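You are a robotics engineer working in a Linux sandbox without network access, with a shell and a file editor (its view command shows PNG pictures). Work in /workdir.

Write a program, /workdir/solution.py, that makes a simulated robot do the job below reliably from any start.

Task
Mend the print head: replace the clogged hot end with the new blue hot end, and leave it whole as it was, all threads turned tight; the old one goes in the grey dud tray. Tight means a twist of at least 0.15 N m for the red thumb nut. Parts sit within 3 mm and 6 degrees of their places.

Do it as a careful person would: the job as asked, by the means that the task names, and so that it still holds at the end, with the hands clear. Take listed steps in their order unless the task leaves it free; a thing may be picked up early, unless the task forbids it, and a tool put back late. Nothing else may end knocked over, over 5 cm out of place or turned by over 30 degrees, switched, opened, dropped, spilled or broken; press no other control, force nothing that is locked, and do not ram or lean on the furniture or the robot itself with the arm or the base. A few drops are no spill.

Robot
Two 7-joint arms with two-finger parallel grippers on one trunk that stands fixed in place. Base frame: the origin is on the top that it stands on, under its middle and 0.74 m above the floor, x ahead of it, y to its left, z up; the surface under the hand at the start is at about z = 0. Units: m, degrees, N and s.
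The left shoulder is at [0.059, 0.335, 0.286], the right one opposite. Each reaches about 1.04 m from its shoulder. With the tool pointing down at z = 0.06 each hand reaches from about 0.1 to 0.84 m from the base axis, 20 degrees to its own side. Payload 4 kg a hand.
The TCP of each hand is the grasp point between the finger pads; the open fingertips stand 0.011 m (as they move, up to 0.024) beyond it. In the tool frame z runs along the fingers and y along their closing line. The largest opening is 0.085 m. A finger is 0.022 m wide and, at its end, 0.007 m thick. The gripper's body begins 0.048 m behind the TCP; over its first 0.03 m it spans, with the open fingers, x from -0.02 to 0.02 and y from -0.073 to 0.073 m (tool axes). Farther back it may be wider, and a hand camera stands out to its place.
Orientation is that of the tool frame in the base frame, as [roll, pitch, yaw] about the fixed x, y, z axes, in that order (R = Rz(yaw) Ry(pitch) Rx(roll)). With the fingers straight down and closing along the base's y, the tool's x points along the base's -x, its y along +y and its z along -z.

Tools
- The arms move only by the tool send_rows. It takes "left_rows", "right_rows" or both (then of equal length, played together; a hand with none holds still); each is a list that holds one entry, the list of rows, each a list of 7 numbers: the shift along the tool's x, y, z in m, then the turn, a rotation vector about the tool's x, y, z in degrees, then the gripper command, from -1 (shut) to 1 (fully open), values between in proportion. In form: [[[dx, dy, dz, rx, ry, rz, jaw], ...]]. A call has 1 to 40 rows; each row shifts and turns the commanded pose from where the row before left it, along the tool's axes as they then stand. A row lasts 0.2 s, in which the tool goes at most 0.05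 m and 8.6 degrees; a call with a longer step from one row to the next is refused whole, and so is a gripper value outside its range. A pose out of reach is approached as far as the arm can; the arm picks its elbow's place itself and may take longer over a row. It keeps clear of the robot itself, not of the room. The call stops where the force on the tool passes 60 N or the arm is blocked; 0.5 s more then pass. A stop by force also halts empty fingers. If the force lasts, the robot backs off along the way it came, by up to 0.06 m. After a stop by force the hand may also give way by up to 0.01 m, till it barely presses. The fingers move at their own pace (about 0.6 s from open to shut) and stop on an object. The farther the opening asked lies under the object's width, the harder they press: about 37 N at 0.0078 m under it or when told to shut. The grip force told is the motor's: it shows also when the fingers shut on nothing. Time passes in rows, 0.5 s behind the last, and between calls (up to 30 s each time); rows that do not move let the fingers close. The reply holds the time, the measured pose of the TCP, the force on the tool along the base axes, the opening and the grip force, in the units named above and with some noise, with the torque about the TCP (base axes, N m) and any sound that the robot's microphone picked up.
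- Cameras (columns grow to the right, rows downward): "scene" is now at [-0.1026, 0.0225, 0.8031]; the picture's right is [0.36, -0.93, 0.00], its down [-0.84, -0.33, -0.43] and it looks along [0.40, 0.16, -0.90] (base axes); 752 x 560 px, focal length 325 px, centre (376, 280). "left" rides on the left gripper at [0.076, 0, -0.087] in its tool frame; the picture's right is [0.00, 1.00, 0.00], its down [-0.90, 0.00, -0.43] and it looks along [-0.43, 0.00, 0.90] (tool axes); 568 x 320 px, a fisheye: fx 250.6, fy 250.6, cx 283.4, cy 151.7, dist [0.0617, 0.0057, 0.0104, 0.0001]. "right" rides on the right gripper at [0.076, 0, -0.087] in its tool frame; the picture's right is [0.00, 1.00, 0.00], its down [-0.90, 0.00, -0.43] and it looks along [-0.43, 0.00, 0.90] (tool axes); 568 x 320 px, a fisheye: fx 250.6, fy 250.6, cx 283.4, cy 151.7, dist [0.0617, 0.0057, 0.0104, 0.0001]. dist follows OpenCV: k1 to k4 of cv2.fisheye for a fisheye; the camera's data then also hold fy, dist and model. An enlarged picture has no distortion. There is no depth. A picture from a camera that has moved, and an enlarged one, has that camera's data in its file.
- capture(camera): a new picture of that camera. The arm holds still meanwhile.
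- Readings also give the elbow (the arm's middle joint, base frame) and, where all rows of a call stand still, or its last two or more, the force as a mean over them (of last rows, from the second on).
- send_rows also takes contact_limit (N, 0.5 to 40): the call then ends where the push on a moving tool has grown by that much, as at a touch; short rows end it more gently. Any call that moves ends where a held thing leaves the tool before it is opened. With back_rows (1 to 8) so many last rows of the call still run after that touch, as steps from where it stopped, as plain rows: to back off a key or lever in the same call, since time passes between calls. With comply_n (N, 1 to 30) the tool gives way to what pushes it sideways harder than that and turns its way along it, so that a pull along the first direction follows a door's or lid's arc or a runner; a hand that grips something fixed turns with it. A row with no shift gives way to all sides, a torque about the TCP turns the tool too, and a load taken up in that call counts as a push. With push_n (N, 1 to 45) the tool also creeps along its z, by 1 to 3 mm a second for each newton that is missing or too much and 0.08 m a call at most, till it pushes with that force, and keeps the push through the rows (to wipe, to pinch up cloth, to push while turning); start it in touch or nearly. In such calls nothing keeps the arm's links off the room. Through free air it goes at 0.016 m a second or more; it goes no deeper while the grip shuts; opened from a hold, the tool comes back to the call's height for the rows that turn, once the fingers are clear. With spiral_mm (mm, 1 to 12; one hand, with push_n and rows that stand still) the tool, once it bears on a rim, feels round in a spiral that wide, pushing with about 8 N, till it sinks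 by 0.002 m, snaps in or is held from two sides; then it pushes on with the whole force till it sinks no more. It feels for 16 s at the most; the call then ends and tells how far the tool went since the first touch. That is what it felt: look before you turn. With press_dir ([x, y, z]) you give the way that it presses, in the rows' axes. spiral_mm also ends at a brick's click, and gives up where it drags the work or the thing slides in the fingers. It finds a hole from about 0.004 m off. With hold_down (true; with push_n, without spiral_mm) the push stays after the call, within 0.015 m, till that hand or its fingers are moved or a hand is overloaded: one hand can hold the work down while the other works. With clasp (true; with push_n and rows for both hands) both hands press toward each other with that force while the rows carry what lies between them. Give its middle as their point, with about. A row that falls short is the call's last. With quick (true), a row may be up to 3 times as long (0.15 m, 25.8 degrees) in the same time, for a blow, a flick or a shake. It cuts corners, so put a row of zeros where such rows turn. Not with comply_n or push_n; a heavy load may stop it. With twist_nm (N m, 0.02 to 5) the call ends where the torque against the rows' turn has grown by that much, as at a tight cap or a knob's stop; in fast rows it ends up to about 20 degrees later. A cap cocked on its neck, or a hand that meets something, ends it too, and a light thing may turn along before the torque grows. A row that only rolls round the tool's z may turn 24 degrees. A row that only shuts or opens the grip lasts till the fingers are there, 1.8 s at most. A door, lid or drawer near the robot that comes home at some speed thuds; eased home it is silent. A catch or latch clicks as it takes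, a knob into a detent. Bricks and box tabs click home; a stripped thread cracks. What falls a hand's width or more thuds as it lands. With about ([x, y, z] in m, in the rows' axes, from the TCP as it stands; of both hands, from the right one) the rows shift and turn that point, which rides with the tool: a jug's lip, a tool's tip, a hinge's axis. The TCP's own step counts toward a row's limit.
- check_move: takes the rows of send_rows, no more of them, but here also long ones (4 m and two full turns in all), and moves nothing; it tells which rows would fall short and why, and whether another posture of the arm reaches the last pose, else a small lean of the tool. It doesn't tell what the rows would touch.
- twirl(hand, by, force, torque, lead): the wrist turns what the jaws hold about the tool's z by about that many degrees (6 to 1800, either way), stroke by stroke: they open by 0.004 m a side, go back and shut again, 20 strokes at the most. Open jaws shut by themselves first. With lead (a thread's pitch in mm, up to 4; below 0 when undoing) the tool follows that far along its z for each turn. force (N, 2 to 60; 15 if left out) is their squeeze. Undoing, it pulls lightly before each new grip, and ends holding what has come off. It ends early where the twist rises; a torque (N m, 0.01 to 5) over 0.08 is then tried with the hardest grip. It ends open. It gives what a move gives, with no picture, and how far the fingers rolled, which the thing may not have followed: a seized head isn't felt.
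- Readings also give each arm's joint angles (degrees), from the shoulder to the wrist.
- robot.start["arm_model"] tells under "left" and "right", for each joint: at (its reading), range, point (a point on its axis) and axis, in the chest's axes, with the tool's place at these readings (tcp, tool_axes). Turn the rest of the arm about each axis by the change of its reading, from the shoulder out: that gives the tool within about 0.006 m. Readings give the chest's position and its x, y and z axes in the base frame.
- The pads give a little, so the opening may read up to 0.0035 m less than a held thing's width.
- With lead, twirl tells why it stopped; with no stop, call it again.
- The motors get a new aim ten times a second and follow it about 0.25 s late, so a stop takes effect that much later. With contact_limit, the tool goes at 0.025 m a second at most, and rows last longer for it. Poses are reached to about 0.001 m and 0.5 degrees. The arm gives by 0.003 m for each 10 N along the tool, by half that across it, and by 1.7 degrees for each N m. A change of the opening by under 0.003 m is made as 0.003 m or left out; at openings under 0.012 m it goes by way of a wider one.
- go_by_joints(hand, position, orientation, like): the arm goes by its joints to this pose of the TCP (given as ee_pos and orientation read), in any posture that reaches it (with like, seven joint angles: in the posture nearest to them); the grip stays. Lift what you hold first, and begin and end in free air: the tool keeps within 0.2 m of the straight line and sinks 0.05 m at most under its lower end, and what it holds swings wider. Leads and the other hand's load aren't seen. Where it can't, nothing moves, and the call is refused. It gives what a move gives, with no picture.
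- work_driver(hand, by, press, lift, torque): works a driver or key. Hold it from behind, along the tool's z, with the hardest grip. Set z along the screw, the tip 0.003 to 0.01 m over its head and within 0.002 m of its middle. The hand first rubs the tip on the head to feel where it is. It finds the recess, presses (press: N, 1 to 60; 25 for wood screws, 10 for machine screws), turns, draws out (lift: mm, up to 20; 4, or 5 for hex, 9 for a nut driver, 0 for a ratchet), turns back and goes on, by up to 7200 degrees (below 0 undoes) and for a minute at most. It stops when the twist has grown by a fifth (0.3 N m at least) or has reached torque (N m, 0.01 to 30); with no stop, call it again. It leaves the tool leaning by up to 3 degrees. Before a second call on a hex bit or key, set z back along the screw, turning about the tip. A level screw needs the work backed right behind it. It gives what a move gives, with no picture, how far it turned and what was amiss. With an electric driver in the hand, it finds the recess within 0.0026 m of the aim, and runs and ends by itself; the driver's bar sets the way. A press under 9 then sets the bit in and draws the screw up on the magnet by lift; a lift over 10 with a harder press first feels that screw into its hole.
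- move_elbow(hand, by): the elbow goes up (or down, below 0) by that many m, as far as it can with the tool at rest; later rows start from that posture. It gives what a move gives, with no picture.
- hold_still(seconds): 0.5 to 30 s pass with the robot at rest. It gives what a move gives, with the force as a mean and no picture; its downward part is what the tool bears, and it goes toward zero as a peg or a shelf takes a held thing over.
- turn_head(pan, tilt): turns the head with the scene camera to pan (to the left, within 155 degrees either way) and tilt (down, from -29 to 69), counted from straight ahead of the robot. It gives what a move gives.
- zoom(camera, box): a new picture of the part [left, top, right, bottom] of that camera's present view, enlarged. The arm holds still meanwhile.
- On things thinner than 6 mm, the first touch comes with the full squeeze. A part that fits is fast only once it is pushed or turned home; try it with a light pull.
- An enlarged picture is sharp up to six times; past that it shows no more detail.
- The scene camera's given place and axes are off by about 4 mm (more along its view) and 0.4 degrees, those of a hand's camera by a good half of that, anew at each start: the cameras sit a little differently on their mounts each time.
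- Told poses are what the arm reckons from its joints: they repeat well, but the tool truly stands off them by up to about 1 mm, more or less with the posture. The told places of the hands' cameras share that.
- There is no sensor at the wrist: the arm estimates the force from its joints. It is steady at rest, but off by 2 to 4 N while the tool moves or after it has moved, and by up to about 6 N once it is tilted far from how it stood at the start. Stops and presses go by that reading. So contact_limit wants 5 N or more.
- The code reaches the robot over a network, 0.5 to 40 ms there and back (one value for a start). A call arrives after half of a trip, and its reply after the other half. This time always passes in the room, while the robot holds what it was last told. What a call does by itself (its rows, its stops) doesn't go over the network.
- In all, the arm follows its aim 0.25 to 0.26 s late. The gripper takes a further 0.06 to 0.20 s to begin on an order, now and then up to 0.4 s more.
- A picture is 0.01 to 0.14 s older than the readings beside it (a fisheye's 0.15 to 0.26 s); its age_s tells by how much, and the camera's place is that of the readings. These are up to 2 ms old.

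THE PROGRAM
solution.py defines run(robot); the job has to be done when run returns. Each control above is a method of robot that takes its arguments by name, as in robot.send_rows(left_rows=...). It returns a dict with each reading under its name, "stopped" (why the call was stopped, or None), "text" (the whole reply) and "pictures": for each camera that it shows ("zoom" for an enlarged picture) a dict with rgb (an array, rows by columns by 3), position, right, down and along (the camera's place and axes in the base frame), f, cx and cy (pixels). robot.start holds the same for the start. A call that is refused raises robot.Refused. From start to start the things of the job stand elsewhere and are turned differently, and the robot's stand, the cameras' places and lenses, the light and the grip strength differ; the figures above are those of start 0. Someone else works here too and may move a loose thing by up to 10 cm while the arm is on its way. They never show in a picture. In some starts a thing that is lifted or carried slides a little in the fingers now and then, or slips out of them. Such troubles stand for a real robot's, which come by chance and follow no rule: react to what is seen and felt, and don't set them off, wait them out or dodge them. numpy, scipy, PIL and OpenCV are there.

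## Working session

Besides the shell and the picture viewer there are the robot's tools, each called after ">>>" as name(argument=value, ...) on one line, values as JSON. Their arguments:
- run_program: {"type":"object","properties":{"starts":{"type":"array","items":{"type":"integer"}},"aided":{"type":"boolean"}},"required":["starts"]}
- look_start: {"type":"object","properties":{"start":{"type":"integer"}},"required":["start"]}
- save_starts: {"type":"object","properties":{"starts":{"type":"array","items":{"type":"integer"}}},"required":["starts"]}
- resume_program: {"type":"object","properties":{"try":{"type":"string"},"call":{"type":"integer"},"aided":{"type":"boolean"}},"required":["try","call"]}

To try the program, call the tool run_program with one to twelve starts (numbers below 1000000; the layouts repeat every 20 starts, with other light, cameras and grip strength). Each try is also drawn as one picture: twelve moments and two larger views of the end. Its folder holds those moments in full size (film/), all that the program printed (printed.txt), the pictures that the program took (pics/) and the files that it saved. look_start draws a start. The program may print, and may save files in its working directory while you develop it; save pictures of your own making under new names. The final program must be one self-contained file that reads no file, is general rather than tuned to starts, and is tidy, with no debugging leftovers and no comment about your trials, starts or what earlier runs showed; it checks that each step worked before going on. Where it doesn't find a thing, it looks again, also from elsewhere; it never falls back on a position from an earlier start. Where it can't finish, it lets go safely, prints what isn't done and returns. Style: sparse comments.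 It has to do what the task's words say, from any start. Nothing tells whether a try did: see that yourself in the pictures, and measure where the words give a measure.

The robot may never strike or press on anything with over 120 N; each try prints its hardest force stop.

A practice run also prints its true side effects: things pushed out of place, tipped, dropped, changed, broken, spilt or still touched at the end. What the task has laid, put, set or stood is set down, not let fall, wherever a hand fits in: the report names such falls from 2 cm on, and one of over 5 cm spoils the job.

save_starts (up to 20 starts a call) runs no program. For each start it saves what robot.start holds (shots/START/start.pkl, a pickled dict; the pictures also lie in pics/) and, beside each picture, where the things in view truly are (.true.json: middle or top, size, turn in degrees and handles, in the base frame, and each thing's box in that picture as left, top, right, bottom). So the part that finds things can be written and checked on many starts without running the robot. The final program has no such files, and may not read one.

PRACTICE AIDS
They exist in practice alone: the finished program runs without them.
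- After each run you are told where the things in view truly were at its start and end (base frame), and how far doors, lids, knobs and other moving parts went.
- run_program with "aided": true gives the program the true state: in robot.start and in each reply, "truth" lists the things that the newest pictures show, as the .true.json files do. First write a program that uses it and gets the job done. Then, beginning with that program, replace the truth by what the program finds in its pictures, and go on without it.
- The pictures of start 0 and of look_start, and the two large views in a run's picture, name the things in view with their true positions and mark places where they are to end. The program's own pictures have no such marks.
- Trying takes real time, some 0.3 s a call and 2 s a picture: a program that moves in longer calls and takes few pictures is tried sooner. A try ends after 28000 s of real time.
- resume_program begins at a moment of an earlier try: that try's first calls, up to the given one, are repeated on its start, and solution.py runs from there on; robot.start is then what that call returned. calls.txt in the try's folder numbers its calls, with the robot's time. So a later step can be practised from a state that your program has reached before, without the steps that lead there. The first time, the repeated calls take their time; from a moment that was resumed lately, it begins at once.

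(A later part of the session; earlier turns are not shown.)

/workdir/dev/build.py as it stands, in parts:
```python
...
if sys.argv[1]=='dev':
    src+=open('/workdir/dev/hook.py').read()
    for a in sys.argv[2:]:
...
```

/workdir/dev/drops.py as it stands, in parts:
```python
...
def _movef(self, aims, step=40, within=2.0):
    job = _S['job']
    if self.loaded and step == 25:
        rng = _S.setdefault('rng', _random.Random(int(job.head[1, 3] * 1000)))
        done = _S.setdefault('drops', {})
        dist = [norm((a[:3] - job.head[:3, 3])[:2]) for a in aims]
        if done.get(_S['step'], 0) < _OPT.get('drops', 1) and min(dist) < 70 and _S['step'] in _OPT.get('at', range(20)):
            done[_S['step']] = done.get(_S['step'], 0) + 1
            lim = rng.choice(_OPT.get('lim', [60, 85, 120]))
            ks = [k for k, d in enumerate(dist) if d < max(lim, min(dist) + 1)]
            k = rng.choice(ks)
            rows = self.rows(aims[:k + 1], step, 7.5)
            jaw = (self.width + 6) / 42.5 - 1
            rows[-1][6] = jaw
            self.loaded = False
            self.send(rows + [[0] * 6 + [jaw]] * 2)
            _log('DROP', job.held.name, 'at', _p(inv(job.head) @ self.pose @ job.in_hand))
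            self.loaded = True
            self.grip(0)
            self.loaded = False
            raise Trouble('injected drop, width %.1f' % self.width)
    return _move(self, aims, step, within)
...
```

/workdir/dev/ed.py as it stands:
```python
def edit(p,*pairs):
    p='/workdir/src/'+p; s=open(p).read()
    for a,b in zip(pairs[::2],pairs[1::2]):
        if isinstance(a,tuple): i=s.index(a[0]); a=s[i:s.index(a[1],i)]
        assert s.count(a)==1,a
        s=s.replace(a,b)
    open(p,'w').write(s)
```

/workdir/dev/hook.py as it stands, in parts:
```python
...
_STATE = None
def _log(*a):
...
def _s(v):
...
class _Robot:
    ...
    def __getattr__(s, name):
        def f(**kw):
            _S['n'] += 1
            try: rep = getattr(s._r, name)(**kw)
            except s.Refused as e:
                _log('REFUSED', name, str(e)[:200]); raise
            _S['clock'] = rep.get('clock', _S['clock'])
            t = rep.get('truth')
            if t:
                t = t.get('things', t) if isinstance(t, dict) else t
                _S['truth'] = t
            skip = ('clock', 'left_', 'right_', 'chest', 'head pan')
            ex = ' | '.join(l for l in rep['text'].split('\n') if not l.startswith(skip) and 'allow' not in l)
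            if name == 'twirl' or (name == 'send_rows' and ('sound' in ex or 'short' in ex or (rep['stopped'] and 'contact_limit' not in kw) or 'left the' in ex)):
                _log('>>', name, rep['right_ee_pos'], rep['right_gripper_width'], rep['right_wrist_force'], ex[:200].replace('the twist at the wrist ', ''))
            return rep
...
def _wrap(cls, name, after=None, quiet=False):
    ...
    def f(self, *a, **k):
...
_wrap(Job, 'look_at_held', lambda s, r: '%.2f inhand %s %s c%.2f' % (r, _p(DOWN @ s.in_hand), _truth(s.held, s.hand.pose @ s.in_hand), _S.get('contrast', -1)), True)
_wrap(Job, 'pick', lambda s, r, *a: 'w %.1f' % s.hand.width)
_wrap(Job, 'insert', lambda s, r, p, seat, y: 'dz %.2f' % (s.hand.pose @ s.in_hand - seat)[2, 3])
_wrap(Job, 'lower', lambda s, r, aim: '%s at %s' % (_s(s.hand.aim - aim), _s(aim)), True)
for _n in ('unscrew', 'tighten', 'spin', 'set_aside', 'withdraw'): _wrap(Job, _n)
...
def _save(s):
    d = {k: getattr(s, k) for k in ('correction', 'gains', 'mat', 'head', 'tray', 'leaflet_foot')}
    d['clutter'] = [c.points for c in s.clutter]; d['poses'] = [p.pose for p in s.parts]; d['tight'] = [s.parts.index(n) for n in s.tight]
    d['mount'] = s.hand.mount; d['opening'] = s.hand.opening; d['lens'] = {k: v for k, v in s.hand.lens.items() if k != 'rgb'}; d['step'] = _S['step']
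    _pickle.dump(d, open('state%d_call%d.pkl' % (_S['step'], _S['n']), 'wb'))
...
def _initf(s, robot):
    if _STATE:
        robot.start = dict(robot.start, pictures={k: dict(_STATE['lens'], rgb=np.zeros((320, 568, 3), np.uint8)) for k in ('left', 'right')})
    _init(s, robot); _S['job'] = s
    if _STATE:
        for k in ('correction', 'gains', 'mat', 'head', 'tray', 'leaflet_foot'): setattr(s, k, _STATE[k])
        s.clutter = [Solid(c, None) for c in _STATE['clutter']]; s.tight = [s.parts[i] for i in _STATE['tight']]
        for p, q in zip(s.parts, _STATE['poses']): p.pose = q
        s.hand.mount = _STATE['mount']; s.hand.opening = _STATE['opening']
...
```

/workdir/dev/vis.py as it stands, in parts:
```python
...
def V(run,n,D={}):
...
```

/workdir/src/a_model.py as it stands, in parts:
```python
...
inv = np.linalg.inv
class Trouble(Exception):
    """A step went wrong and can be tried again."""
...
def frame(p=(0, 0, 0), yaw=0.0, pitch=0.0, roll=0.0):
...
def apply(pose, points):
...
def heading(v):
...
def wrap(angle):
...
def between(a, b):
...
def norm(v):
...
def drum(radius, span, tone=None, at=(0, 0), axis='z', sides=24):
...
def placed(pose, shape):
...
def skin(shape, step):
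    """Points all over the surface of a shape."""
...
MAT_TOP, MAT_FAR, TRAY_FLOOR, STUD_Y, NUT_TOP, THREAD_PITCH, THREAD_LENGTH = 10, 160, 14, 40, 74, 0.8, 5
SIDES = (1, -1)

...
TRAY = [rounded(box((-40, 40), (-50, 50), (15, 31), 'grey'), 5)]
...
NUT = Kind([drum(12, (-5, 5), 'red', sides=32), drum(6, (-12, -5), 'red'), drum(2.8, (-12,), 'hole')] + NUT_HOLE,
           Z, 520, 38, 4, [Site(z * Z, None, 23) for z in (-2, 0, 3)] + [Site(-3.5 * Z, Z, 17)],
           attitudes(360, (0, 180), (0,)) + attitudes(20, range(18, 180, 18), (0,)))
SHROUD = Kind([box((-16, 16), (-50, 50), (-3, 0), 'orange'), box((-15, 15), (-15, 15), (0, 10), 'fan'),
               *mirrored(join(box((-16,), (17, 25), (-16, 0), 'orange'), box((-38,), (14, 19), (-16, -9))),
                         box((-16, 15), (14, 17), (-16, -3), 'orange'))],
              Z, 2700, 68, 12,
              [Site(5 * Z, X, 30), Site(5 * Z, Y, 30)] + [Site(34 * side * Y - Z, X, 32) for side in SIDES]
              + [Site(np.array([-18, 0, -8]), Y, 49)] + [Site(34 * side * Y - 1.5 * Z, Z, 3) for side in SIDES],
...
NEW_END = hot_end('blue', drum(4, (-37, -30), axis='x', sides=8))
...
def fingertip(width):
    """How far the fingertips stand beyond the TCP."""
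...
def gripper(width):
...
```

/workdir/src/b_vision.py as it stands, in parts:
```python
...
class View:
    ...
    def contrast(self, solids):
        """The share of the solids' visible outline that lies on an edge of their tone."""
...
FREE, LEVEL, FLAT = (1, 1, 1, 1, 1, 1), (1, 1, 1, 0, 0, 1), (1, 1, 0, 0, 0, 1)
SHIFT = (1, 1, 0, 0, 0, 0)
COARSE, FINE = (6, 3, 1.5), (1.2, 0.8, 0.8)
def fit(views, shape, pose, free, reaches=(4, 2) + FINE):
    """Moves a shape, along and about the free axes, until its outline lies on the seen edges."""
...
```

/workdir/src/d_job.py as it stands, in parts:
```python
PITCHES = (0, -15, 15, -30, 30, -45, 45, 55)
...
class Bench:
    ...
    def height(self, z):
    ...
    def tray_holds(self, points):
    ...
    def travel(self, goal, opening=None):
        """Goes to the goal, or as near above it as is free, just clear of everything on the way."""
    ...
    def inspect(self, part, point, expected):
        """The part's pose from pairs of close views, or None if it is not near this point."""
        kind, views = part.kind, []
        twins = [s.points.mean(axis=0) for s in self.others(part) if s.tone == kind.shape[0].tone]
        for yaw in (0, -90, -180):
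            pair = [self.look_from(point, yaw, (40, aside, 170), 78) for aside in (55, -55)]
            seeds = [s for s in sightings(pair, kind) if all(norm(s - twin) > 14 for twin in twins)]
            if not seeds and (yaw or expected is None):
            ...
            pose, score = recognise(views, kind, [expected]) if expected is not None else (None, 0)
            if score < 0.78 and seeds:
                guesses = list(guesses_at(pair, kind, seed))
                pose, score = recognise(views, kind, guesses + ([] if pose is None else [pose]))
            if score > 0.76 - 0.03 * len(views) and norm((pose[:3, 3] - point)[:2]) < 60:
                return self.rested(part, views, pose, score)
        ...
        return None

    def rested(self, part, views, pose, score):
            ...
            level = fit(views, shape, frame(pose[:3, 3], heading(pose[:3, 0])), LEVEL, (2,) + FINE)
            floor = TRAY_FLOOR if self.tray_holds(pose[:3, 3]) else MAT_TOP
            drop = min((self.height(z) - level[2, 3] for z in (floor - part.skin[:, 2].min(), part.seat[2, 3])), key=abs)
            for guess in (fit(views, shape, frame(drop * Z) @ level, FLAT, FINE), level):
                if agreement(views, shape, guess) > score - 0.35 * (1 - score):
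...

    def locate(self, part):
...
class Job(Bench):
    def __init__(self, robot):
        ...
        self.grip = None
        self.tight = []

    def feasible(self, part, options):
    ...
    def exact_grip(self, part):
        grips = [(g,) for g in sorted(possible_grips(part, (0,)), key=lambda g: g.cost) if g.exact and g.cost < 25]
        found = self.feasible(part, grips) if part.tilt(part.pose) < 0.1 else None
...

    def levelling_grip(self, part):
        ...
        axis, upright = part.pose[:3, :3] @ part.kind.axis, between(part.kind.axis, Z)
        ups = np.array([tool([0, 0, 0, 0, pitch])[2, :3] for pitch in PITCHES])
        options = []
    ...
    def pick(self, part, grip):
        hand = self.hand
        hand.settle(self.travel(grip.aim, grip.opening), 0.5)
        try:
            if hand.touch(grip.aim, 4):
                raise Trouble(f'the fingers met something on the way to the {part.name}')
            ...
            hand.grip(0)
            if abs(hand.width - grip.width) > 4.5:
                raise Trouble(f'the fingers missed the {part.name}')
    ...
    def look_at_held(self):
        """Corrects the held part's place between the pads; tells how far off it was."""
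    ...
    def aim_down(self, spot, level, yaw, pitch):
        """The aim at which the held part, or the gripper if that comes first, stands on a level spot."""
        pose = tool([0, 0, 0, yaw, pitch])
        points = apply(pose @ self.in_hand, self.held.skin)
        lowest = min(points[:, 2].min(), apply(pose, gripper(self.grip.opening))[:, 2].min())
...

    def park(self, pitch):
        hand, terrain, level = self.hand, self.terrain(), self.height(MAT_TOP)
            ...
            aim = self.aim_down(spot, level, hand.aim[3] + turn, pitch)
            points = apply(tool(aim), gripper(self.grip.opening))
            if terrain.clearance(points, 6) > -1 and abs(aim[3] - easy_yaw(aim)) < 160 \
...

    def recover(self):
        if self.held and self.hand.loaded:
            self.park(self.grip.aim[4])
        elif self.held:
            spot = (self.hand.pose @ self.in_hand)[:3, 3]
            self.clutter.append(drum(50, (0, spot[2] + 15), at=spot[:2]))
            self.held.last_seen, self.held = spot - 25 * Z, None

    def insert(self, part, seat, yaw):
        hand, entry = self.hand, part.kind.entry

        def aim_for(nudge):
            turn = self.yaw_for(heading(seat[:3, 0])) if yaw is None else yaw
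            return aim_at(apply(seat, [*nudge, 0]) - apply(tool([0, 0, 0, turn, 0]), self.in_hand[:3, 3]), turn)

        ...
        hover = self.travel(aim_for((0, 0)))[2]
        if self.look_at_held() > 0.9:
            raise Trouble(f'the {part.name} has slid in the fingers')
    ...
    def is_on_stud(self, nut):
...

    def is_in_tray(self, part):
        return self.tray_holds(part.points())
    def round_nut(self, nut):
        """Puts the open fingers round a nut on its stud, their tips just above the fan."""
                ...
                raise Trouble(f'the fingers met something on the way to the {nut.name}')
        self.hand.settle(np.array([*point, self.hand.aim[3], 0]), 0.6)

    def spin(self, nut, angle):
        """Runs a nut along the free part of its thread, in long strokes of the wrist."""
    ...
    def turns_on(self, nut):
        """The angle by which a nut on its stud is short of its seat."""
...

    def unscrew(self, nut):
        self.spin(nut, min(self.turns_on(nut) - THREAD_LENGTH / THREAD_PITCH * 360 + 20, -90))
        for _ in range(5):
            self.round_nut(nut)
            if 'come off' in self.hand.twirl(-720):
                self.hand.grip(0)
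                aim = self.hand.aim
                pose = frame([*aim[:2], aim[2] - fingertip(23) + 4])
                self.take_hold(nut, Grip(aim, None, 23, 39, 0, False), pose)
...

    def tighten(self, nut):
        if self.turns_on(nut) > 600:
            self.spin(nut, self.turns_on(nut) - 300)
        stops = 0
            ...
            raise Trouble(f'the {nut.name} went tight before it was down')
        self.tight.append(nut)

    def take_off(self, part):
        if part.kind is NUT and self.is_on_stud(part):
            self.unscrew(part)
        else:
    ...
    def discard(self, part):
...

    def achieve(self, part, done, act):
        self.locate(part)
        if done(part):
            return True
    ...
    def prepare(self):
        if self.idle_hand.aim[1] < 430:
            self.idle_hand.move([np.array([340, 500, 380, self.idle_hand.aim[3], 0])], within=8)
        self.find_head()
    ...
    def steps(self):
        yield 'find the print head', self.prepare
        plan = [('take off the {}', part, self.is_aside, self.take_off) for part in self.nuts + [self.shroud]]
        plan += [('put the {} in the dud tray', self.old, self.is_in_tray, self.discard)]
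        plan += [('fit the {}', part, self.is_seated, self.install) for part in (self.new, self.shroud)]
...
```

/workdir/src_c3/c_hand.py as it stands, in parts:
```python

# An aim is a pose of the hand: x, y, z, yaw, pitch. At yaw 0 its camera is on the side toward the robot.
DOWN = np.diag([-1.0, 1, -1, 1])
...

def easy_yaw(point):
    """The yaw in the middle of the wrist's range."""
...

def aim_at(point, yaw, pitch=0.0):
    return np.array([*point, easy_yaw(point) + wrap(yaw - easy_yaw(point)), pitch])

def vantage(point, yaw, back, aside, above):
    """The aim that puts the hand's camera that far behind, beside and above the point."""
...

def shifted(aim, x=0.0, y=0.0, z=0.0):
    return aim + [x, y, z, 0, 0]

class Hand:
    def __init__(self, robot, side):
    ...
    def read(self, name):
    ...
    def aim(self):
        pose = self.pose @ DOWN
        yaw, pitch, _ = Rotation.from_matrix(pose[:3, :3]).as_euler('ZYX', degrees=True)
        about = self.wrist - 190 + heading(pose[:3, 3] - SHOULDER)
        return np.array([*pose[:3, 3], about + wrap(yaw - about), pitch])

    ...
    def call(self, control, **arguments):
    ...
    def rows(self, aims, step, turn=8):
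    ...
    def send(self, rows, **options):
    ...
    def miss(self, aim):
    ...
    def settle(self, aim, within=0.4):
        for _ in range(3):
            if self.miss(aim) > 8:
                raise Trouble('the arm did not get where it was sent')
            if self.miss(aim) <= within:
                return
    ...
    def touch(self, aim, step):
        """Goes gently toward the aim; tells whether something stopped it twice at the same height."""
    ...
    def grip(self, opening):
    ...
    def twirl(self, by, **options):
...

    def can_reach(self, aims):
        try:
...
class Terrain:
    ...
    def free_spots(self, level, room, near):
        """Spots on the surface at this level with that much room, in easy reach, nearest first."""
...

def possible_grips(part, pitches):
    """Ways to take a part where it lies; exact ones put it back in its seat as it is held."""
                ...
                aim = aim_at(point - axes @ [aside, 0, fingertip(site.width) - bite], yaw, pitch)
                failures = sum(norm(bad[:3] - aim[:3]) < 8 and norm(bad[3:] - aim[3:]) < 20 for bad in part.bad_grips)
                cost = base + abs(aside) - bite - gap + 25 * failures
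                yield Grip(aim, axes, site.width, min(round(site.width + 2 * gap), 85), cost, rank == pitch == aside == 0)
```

```bash
cd /workdir; python - <<'E'
exec(open('dev/ed.py').read())
edit('c_hand.py',
("# An aim is a pose","def easy_yaw"),
'''# An aim is a pose of the hand: x, y, z, yaw, pitch, roll. At yaw 0 its camera is on the side toward the robot.
DOWN = np.diag([-1.0, 1, -1, 1])
SHOULDER, WRIST, NEAREST = np.array([59.0, -335, 286]), -310, 252
HOME = np.array([340, -150, 400, -90, 0, 0])


def facing(yaw, pitch=0.0, roll=0.0):
    return frame(yaw=yaw, roll=roll) @ frame(pitch=pitch) @ DOWN


def tool(aim):
    pose = facing(*aim[3:])
    pose[:3, 3] = aim[:3]
    return pose


''',
("def aim_at(","def vantage"),'''def aim_at(point, yaw, pitch=0.0, roll=0.0):
    return np.array([*point, easy_yaw(point) + wrap(yaw - easy_yaw(point)), pitch, roll])


''',
("def shifted(","class Hand"),'''def raised(aim, by):
    return aim + [0, 0, by, 0, 0, 0]


''',
"        self.loaded = False\n        self.lens","        self.loaded = self.stuck = False\n        self.posture = self.read('joint angles')\n        self.lens",
"""        yaw, pitch, _ = Rotation.from_matrix(pose[:3, :3]).as_euler('ZYX', degrees=True)""",
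"""        yaw, roll, pitch = Rotation.from_matrix(pose[:3, :3]).as_euler('ZXY', degrees=True)""",
"about + wrap(yaw - about), pitch])","about + wrap(yaw - about), pitch, roll])",
"""            if self.miss(aim) > 8:
""","""            if self.miss(aim) > 8:
                self.stuck = True
""",
"    def can_reach(self, aims):",'''    def unwind(self):
        """After a lean or a failed move, lifts the hand high and puts the arm back in its usual posture."""
        if self.stuck or norm(self.aim[4:]) > 10 or abs(self.read('joint angles')[4]) > 70:
            self.send(self.rows([raised(self.aim, HOME[2] - self.aim[2])], 40))
            if self.aim[2] < 250:
                raise Trouble('the arm cannot be lifted')
            self.call('go_by_joints', hand=self.side, position=(HOME[:3] / 1000).tolist(),
                      orientation=[180, 0, float(HOME[3] + 180)], like=[*self.posture[:6].tolist(), 60])
            self.stuck = False

    def can_reach(self, aims):''',
("def possible_grips","                failures ="),
'''def closing_lines(part, site):
    """The hand's yaws and rolls that make its fingers close squarely on a site."""
    axis = part.pose[:3, :3] @ part.kind.axis
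    if site.across is None:
        return [(yaw, 0) for yaw in (range(0, 360, 15) if abs(axis[2]) > 0.95 else heading(axis) + np.array([0, 180]))]
    across = part.pose[:3, :3] @ site.across
    return [(heading(line) - 90, 90 - between(line, Z)) for line in (across, -across) if abs(line[2]) < 0.83]


def possible_grips(part, pitches):
    """Ways to take a part where it lies; exact ones put it back in its seat as it is held."""
    axis = part.pose[:3, :3] @ part.kind.axis
    for rank, site in enumerate(part.kind.sites):
        point = apply(part.pose, site.point)
        for (yaw, roll), pitch in itertools.product(closing_lines(part, site), pitches):
            axes = facing(yaw, pitch, roll)[:3, :3]
            twist = abs(wrap(yaw - easy_yaw(point)))
            base = 4 * rank + 0.15 * np.hypot(pitch, roll) + 0.005 * twist + 0.3 * max(twist - 155, 0)
            base += 3 * (axes[:, 0] @ axis > 0.7)
            for aside, bite, gap in itertools.product((0, 3, -3, 7, -7), (2.5, 1.5), (8, 4.5, 13)):
                aim = aim_at(point - axes @ [aside, 0, fingertip(site.width) - bite], yaw, pitch, roll)
''',
"cost = base + abs(aside) - bite - gap + 25 * failures","cost = base + abs(aside) - bite + abs(gap - 8) + 40 * failures",
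)
import re
p='/workdir/src/d_job.py'; s=open(p).read()
s=re.sub(r"shifted\(([\w.]+), z=",r"raised(\1, ",s); assert 'shifted' not in s
open(p,'w').write(s)
edit('d_job.py',
"if score < 0.78 and seeds:","if score < 0.83 and seeds:",
"score > 0.76 - 0.03 * len(views)","score > 0.8 - 0.03 * len(views)",
("            floor = TRAY_FLOOR if","            for guess in (fit"),
'''            rests = [(TRAY_FLOOR if self.tray_holds(pose[:3, 3]) else MAT_TOP) - part.skin[:, 2].min()]
            if norm((self.head @ part.seat - pose)[:2, 3]) < 5:
                rests = [part.seat[2, 3]]
            drop = self.height(rests[0]) - level[2, 3]
'''.replace("rests = [(TRAY","rest = (TRAY").replace("min()]","min()").replace("rests = [part.seat[2, 3]]","rest = part.seat[2, 3]").replace("rests[0]","rest"),
"        self.tight = []\n","        self.undone, self.tight = set(), set()\n",
"self.tight.append(nut)","self.tight.add(nut)",
"ups = np.array([tool([0, 0, 0, 0, pitch])[2, :3] for pitch in PITCHES])","ups = np.array([facing(0, pitch)[2, :3] for pitch in PITCHES])",
("        hand.settle(self.travel(grip.aim, grip.opening), 0.5)\n","            if hand.touch(grip.aim, 4):"),
"""        try:
            hand.settle(self.travel(grip.aim, grip.opening), 0.5)
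""",
"if abs(hand.width - grip.width) > 4.5:","if not -4.5 < hand.width - grip.width < (4.5 if grip.exact else 9):",
"        pose = tool([0, 0, 0, yaw, pitch])\n","        pose = facing(yaw, pitch)\n",
"apply(tool([0, 0, 0, turn, 0]), self","apply(facing(turn), self",
("    def park(self, pitch):","            points = apply(tool(aim), gripper(self.grip.opening))"),
'''    def park(self, wanted_pitch):
        hand, terrain, level = self.hand, self.terrain(), self.height(MAT_TOP)
        spots = terrain.free_spots(level, self.held.kind.room, hand.aim)
        for pitch, spot, turn in itertools.product((wanted_pitch, wanted_pitch * 0.8, 0), spots, (0, 90, -90, 180)):
            aim = self.aim_down(spot, level, hand.aim[3] + turn, pitch)
''',
("    def recover(self):","    def insert("),
'''    def recover(self):
        """Gets the hand empty and the arm at ease."""
        if self.held and self.hand.loaded:
            self.park(self.grip.aim[4])
        elif self.held:
            spot = (self.hand.pose @ self.in_hand)[:3, 3]
            self.clutter.append(drum(50, (0, spot[2] + 15), at=spot[:2]))
            self.held.last_seen, self.held = spot - 25 * Z, None
        self.hand.unwind()

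''',
"self.hand.settle(np.array([*point, self.hand.aim[3], 0]), 0.6)","self.hand.settle(np.array([*point, self.hand.aim[3], 0, 0]), 0.6)",
"np.array([340, 500, 380, self.idle_hand.aim[3], 0])","np.array([340, 500, 380, self.idle_hand.aim[3], 0, 0])",
("    def unscrew(self, nut):","                self.hand.grip(0)"),
'''    def unscrew(self, nut):
        self.spin(nut, min(max(self.turns_on(nut), 0) - THREAD_ANGLE + 20, -90))
        for _ in range(2):
            self.round_nut(nut)
            report = self.hand.twirl(-540)
            self.undone.add(nut)
            if 'come off' in report:
''',
"        if part.kind is NUT and self.is_on_stud(part):\n            self.unscrew(part)",
"        if part.kind is NUT and self.is_on_stud(part) and not self.is_loose(part):\n            self.unscrew(part)",
"    def is_in_tray(self, part):",'''    def is_loose(self, nut):
        return nut in self.undone and self.turns_on(nut) > 0.8 * THREAD_ANGLE

    def is_in_tray(self, part):''',
"    def tighten(self, nut):\n","    def tighten(self, nut):\n        self.undone.discard(nut)\n",
"if self.look_at_held() > 0.9:","if self.look_at_held() > 1.3:",
("    def achieve(","        self.locate(part)\n        if done"),
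'''    def free_stud(self, nut):
        """A nut that was lost on the way may lie under the shroud, and has to wait till that is off."""
        if nut in self.undone and self.setbacks > 2 and (nut.pose is None or nut.pose[2, 3] < self.height(50)):
            return True
        return self.achieve(nut, self.is_aside, self.take_off)

    def achieve(self, part, done, act):
''',
"""        plan = [('take off the {}', part, self.is_aside, self.take_off) for part in self.nuts + [self.shroud]]
""","""        for nut in self.nuts:
            yield f'take off the {nut.name}', functools.partial(self.free_stud, nut)
        plan = [('set the {} aside', part, self.is_aside, self.take_off) for part in [self.shroud] + self.nuts]
""")
edit('a_model.py',"SIDES = (1, -1)","THREAD_ANGLE = THREAD_LENGTH / THREAD_PITCH * 360\nSIDES = (1, -1)")
E
grep -n "g.cost < 25" src/d_job.py; sed -i 's/g.cost < 25/g.cost < 35/' src/d_job.py
python - <<'E'
p='/workdir/dev/hook.py'; s=open(p).read()
s=s.replace("d['tight'] = [s.parts.index(n) for n in s.tight]","d['tight'] = [s.parts.index(n) for n in s.tight]; d['posture'] = s.hand.posture; d['undone'] = [s.parts.index(n) for n in s.undone]")
s=s.replace("s.tight = [s.parts[i] for i in _STATE['tight']]","s.tight = {s.parts[i] for i in _STATE['tight']}; s.undone = {s.parts[i] for i in _STATE.get('undone', [0, 1])}; s.hand.posture = _STATE.get('posture', np.array([-2.2, 19.6, -39.1, 87.4, 12.5, 77.4, 142.1]))")
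s=s.replace("            if name == 'twirl' or","            if name == 'go_by_joints': _log('>> joints', rep['right_ee_pos'], rep['right_orientation'], rep['right_joint angles'], ex[:100])\n            if name == 'twirl' or")
s=s.replace("_wrap(Job, 'pick', lambda s, r, *a: 'w %.1f' % s.hand.width)","_wrap(Job, 'pick', lambda s, r, *a: 'w %.1f j%s' % (s.hand.width, s.hand.read('joint angles').round()))")
s=s.replace("'%s at %s' % (_s(s.hand.aim - aim), _s(aim))","'%s at %s j%s' % (_s((s.hand.aim - aim)[:3]), _s(aim), s.hand.read('joint angles').round())")
open(p,'w').write(s)
p='/workdir/dev/drops.py'; s=open(p).read()
s=s.replace("self.tight.append(nut)","self.tight.add(nut)")
open(p,'w').write(s)
E
cat > dev/held.py <<'E'
exec(open('/workdir/dev/vis.py').read())
import re
for r in sorted(glob.glob('/workdir/runs/0[12]*')):
    run=r.split('/')[-1]
    if not any(run.startswith(a) for a in sys.argv[1:]): continue
    L=open(r+'/log.txt').read().split('\n'); kind=None; out=[]
    for l in L:
        if ' insert ' in l and '!!' not in l and '=insert' not in l:
            kind=SHROUD if 'shroud' in l else NUT if 'nut' in l else NEW_END; inh=None; out.append('|'+l.split()[3][:3])
        if '=look_at_held' in l:
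            v=V(run,int(l.split()[0])); inh=v.d['in_hand'] if inh is None else inh
            before=v.d['pose']@inh; free=SHIFT if kind is NUT else LEVEL if kind is SHROUD else FLAT
            P=fit([v],kind.shape,before,free,(3,1.5)+FINE); sk=skin(kind.shape,4)
            out.append('%.1f(%s c%.1f)'%(norm(apply(P,sk)-apply(before,sk)).mean(),l.split()[3][:3],v.contrast(placed(P,kind.shape))))
            inh=inv(v.d['pose'])@P
    print(run,*out)
E
python dev/held.py 017 018 020
```

```text
268:        grips = [(g,) for g in sorted(possible_grips(part, (0,)), key=lambda g: g.cost) if g.exact and g.cost < 25]
017_start0 |new 4.1(0.5 c0.2) 2.2(1.5 c0.1) |new 4.4(1.5 c0.2) 0.5(0.5 c0.2) |fan 1.8(1.0 c0.6) 0.2(0.4 c0.5) |lef 1.2(1.1 c1.0) 0.3(0.7 c0.6) |rig 2.0(2.0 c1.0) 0.1(0.8 c0.6)
017_start10 |new 4.1(0.1 c0.1) |new 5.2(0.4 c0.2) 2.8(1.9 c0.2) |new 4.4(0.9 c0.2) 0.4(0.4 c0.1) |fan 1.3(0.4 c0.7) 0.6(0.4 c0.5) |lef 0.3(0.3 c1.0) 0.5(1.0 c0.5) |lef 0.4(0.4 c1.0) 0.0(0.2 c0.5) |rig 0.6(0.5 c1.0) 0.4(0.8 c0.6)
017_start3 |new 4.9(0.1 c0.1) 2.7(2.4 c0.1) |new 4.2(0.4 c0.1) 2.2(0.1 c0.1) |fan 1.9(1.4 c0.5) 0.4(0.5 c0.5) |lef 2.5(2.5 c1.0) 0.2(0.3 c0.6) |rig 1.8(2.0 c1.0) 0.1(0.3 c0.6)
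017_start7 |new 4.7(0.4 c0.2) 2.9(2.5 c0.2) |new 5.4(0.5 c0.2) 0.5(0.1 c0.2) |fan 0.9(0.8 c0.6) 4.1(1.0 c0.6) |fan 0.9(0.4 c0.6) 0.6(0.9 c0.5) |fan 1.3(1.1 c0.7) 0.4(0.6 c0.6) |lef 1.1(1.0 c1.0) 0.2(0.4 c0.4) |rig 1.2(1.0 c1.0) 0.3(0.6 c0.5)
018_start25 |new 4.6(0.5 c0.1) 1.5(0.0 c0.2) |fan 1.5(0.9 c0.6) 0.1(0.2 c0.5) |lef 0.9(0.9 c1.0) 0.1(0.0 c0.7) |rig 1.2(1.1 c1.0) 0.1(0.0 c0.8)
018_start28
018_start31
018_start37 |new 4.3(0.1 c0.2) 0.7(0.6 c0.2) |fan 1.4(0.9 c0.6) 0.2(0.2 c0.6) |lef 0.8(0.7 c1.0) 0.1(0.0 c0.5) |rig 0.2(0.1 c1.0) 0.0(0.0 c0.7)
020_start22
020_start26 |new 4.6(0.3 c0.1) |new 5.0(0.3 c0.1) 1.6(0.1 c0.2) |fan 1.6(0.9 c0.7) |fan 1.3(0.6 c0.7) |fan 1.3(1.2 c0.6) 0.2(0.8 c0.6) |lef 0.4(0.3 c1.0) |lef 0.5(0.5 c1.0) 0.0(0.0 c0.5) |rig 0.9(0.8 c1.0)
020_start28
020_start31 |new 3.5(0.6 c0.1) |new 4.8(0.3 c0.2) |new 0.5(0.5 c1.0) 1.0(1.0 c1.0) |new 5.1(0.4 c0.2) |new 4.6(0.4 c0.2) 0.8(0.0 c0.2) |fan 1.5(1.0 c0.6) |fan 1.3(1.1 c0.6) 0.4(0.9 c0.6) |fan 1.7(1.3 c0.7) |fan 1.5(1.1 c0.6) 0.3(0.8 c0.6)
```

```bash
cd /workdir && wc -l src/*.py && ls runs dev
```

```text
  195 src/a_model.py
  269 src/b_vision.py
  237 src/c_hand.py
  580 src/d_job.py
 1281 total
dev:
base.py
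build.py
cases.py
drops.py
e1.py
e10.py
e11.py
e12.py
e13.py
e2.py
e3.py
e4.py
e5.py
e6.py
e7.py
e8.py
e9.py
ed.py
ev.py
held.py
hook.py
lg.sh
mont.py
quick.py
rec.py
show.py
t1.py
t2.py
t3.py
t4.py
t5.py
t6.py
tri.py
vis.py
x1.py

runs:
002_start0
003_start0
004_start0
005_start0
006_start0
007_start0
008_start0
009_start0
010_start0
011_start11
011_start16
011_start3
011_start5
011_start7
011_start8
012_start11
012_start16
012_start3
012_start5
012_start7
012_start8
013_start1
013_start10
013_start11
013_start12
013_start14
013_start18
013_start31
013_start4
014_start1
014_start10
014_start11
014_start4
015_start5
016_start0
016_start3
017_start0
017_start10
017_start3
017_start7
018_start25
018_start28
018_start31
018_start37
019_start22
019_start26
019_start28
019_start29
019_start31
019_start33
019_start35
019_start39
020_start22
020_start26
020_start28
020_start31
021_start26
022_start26
```

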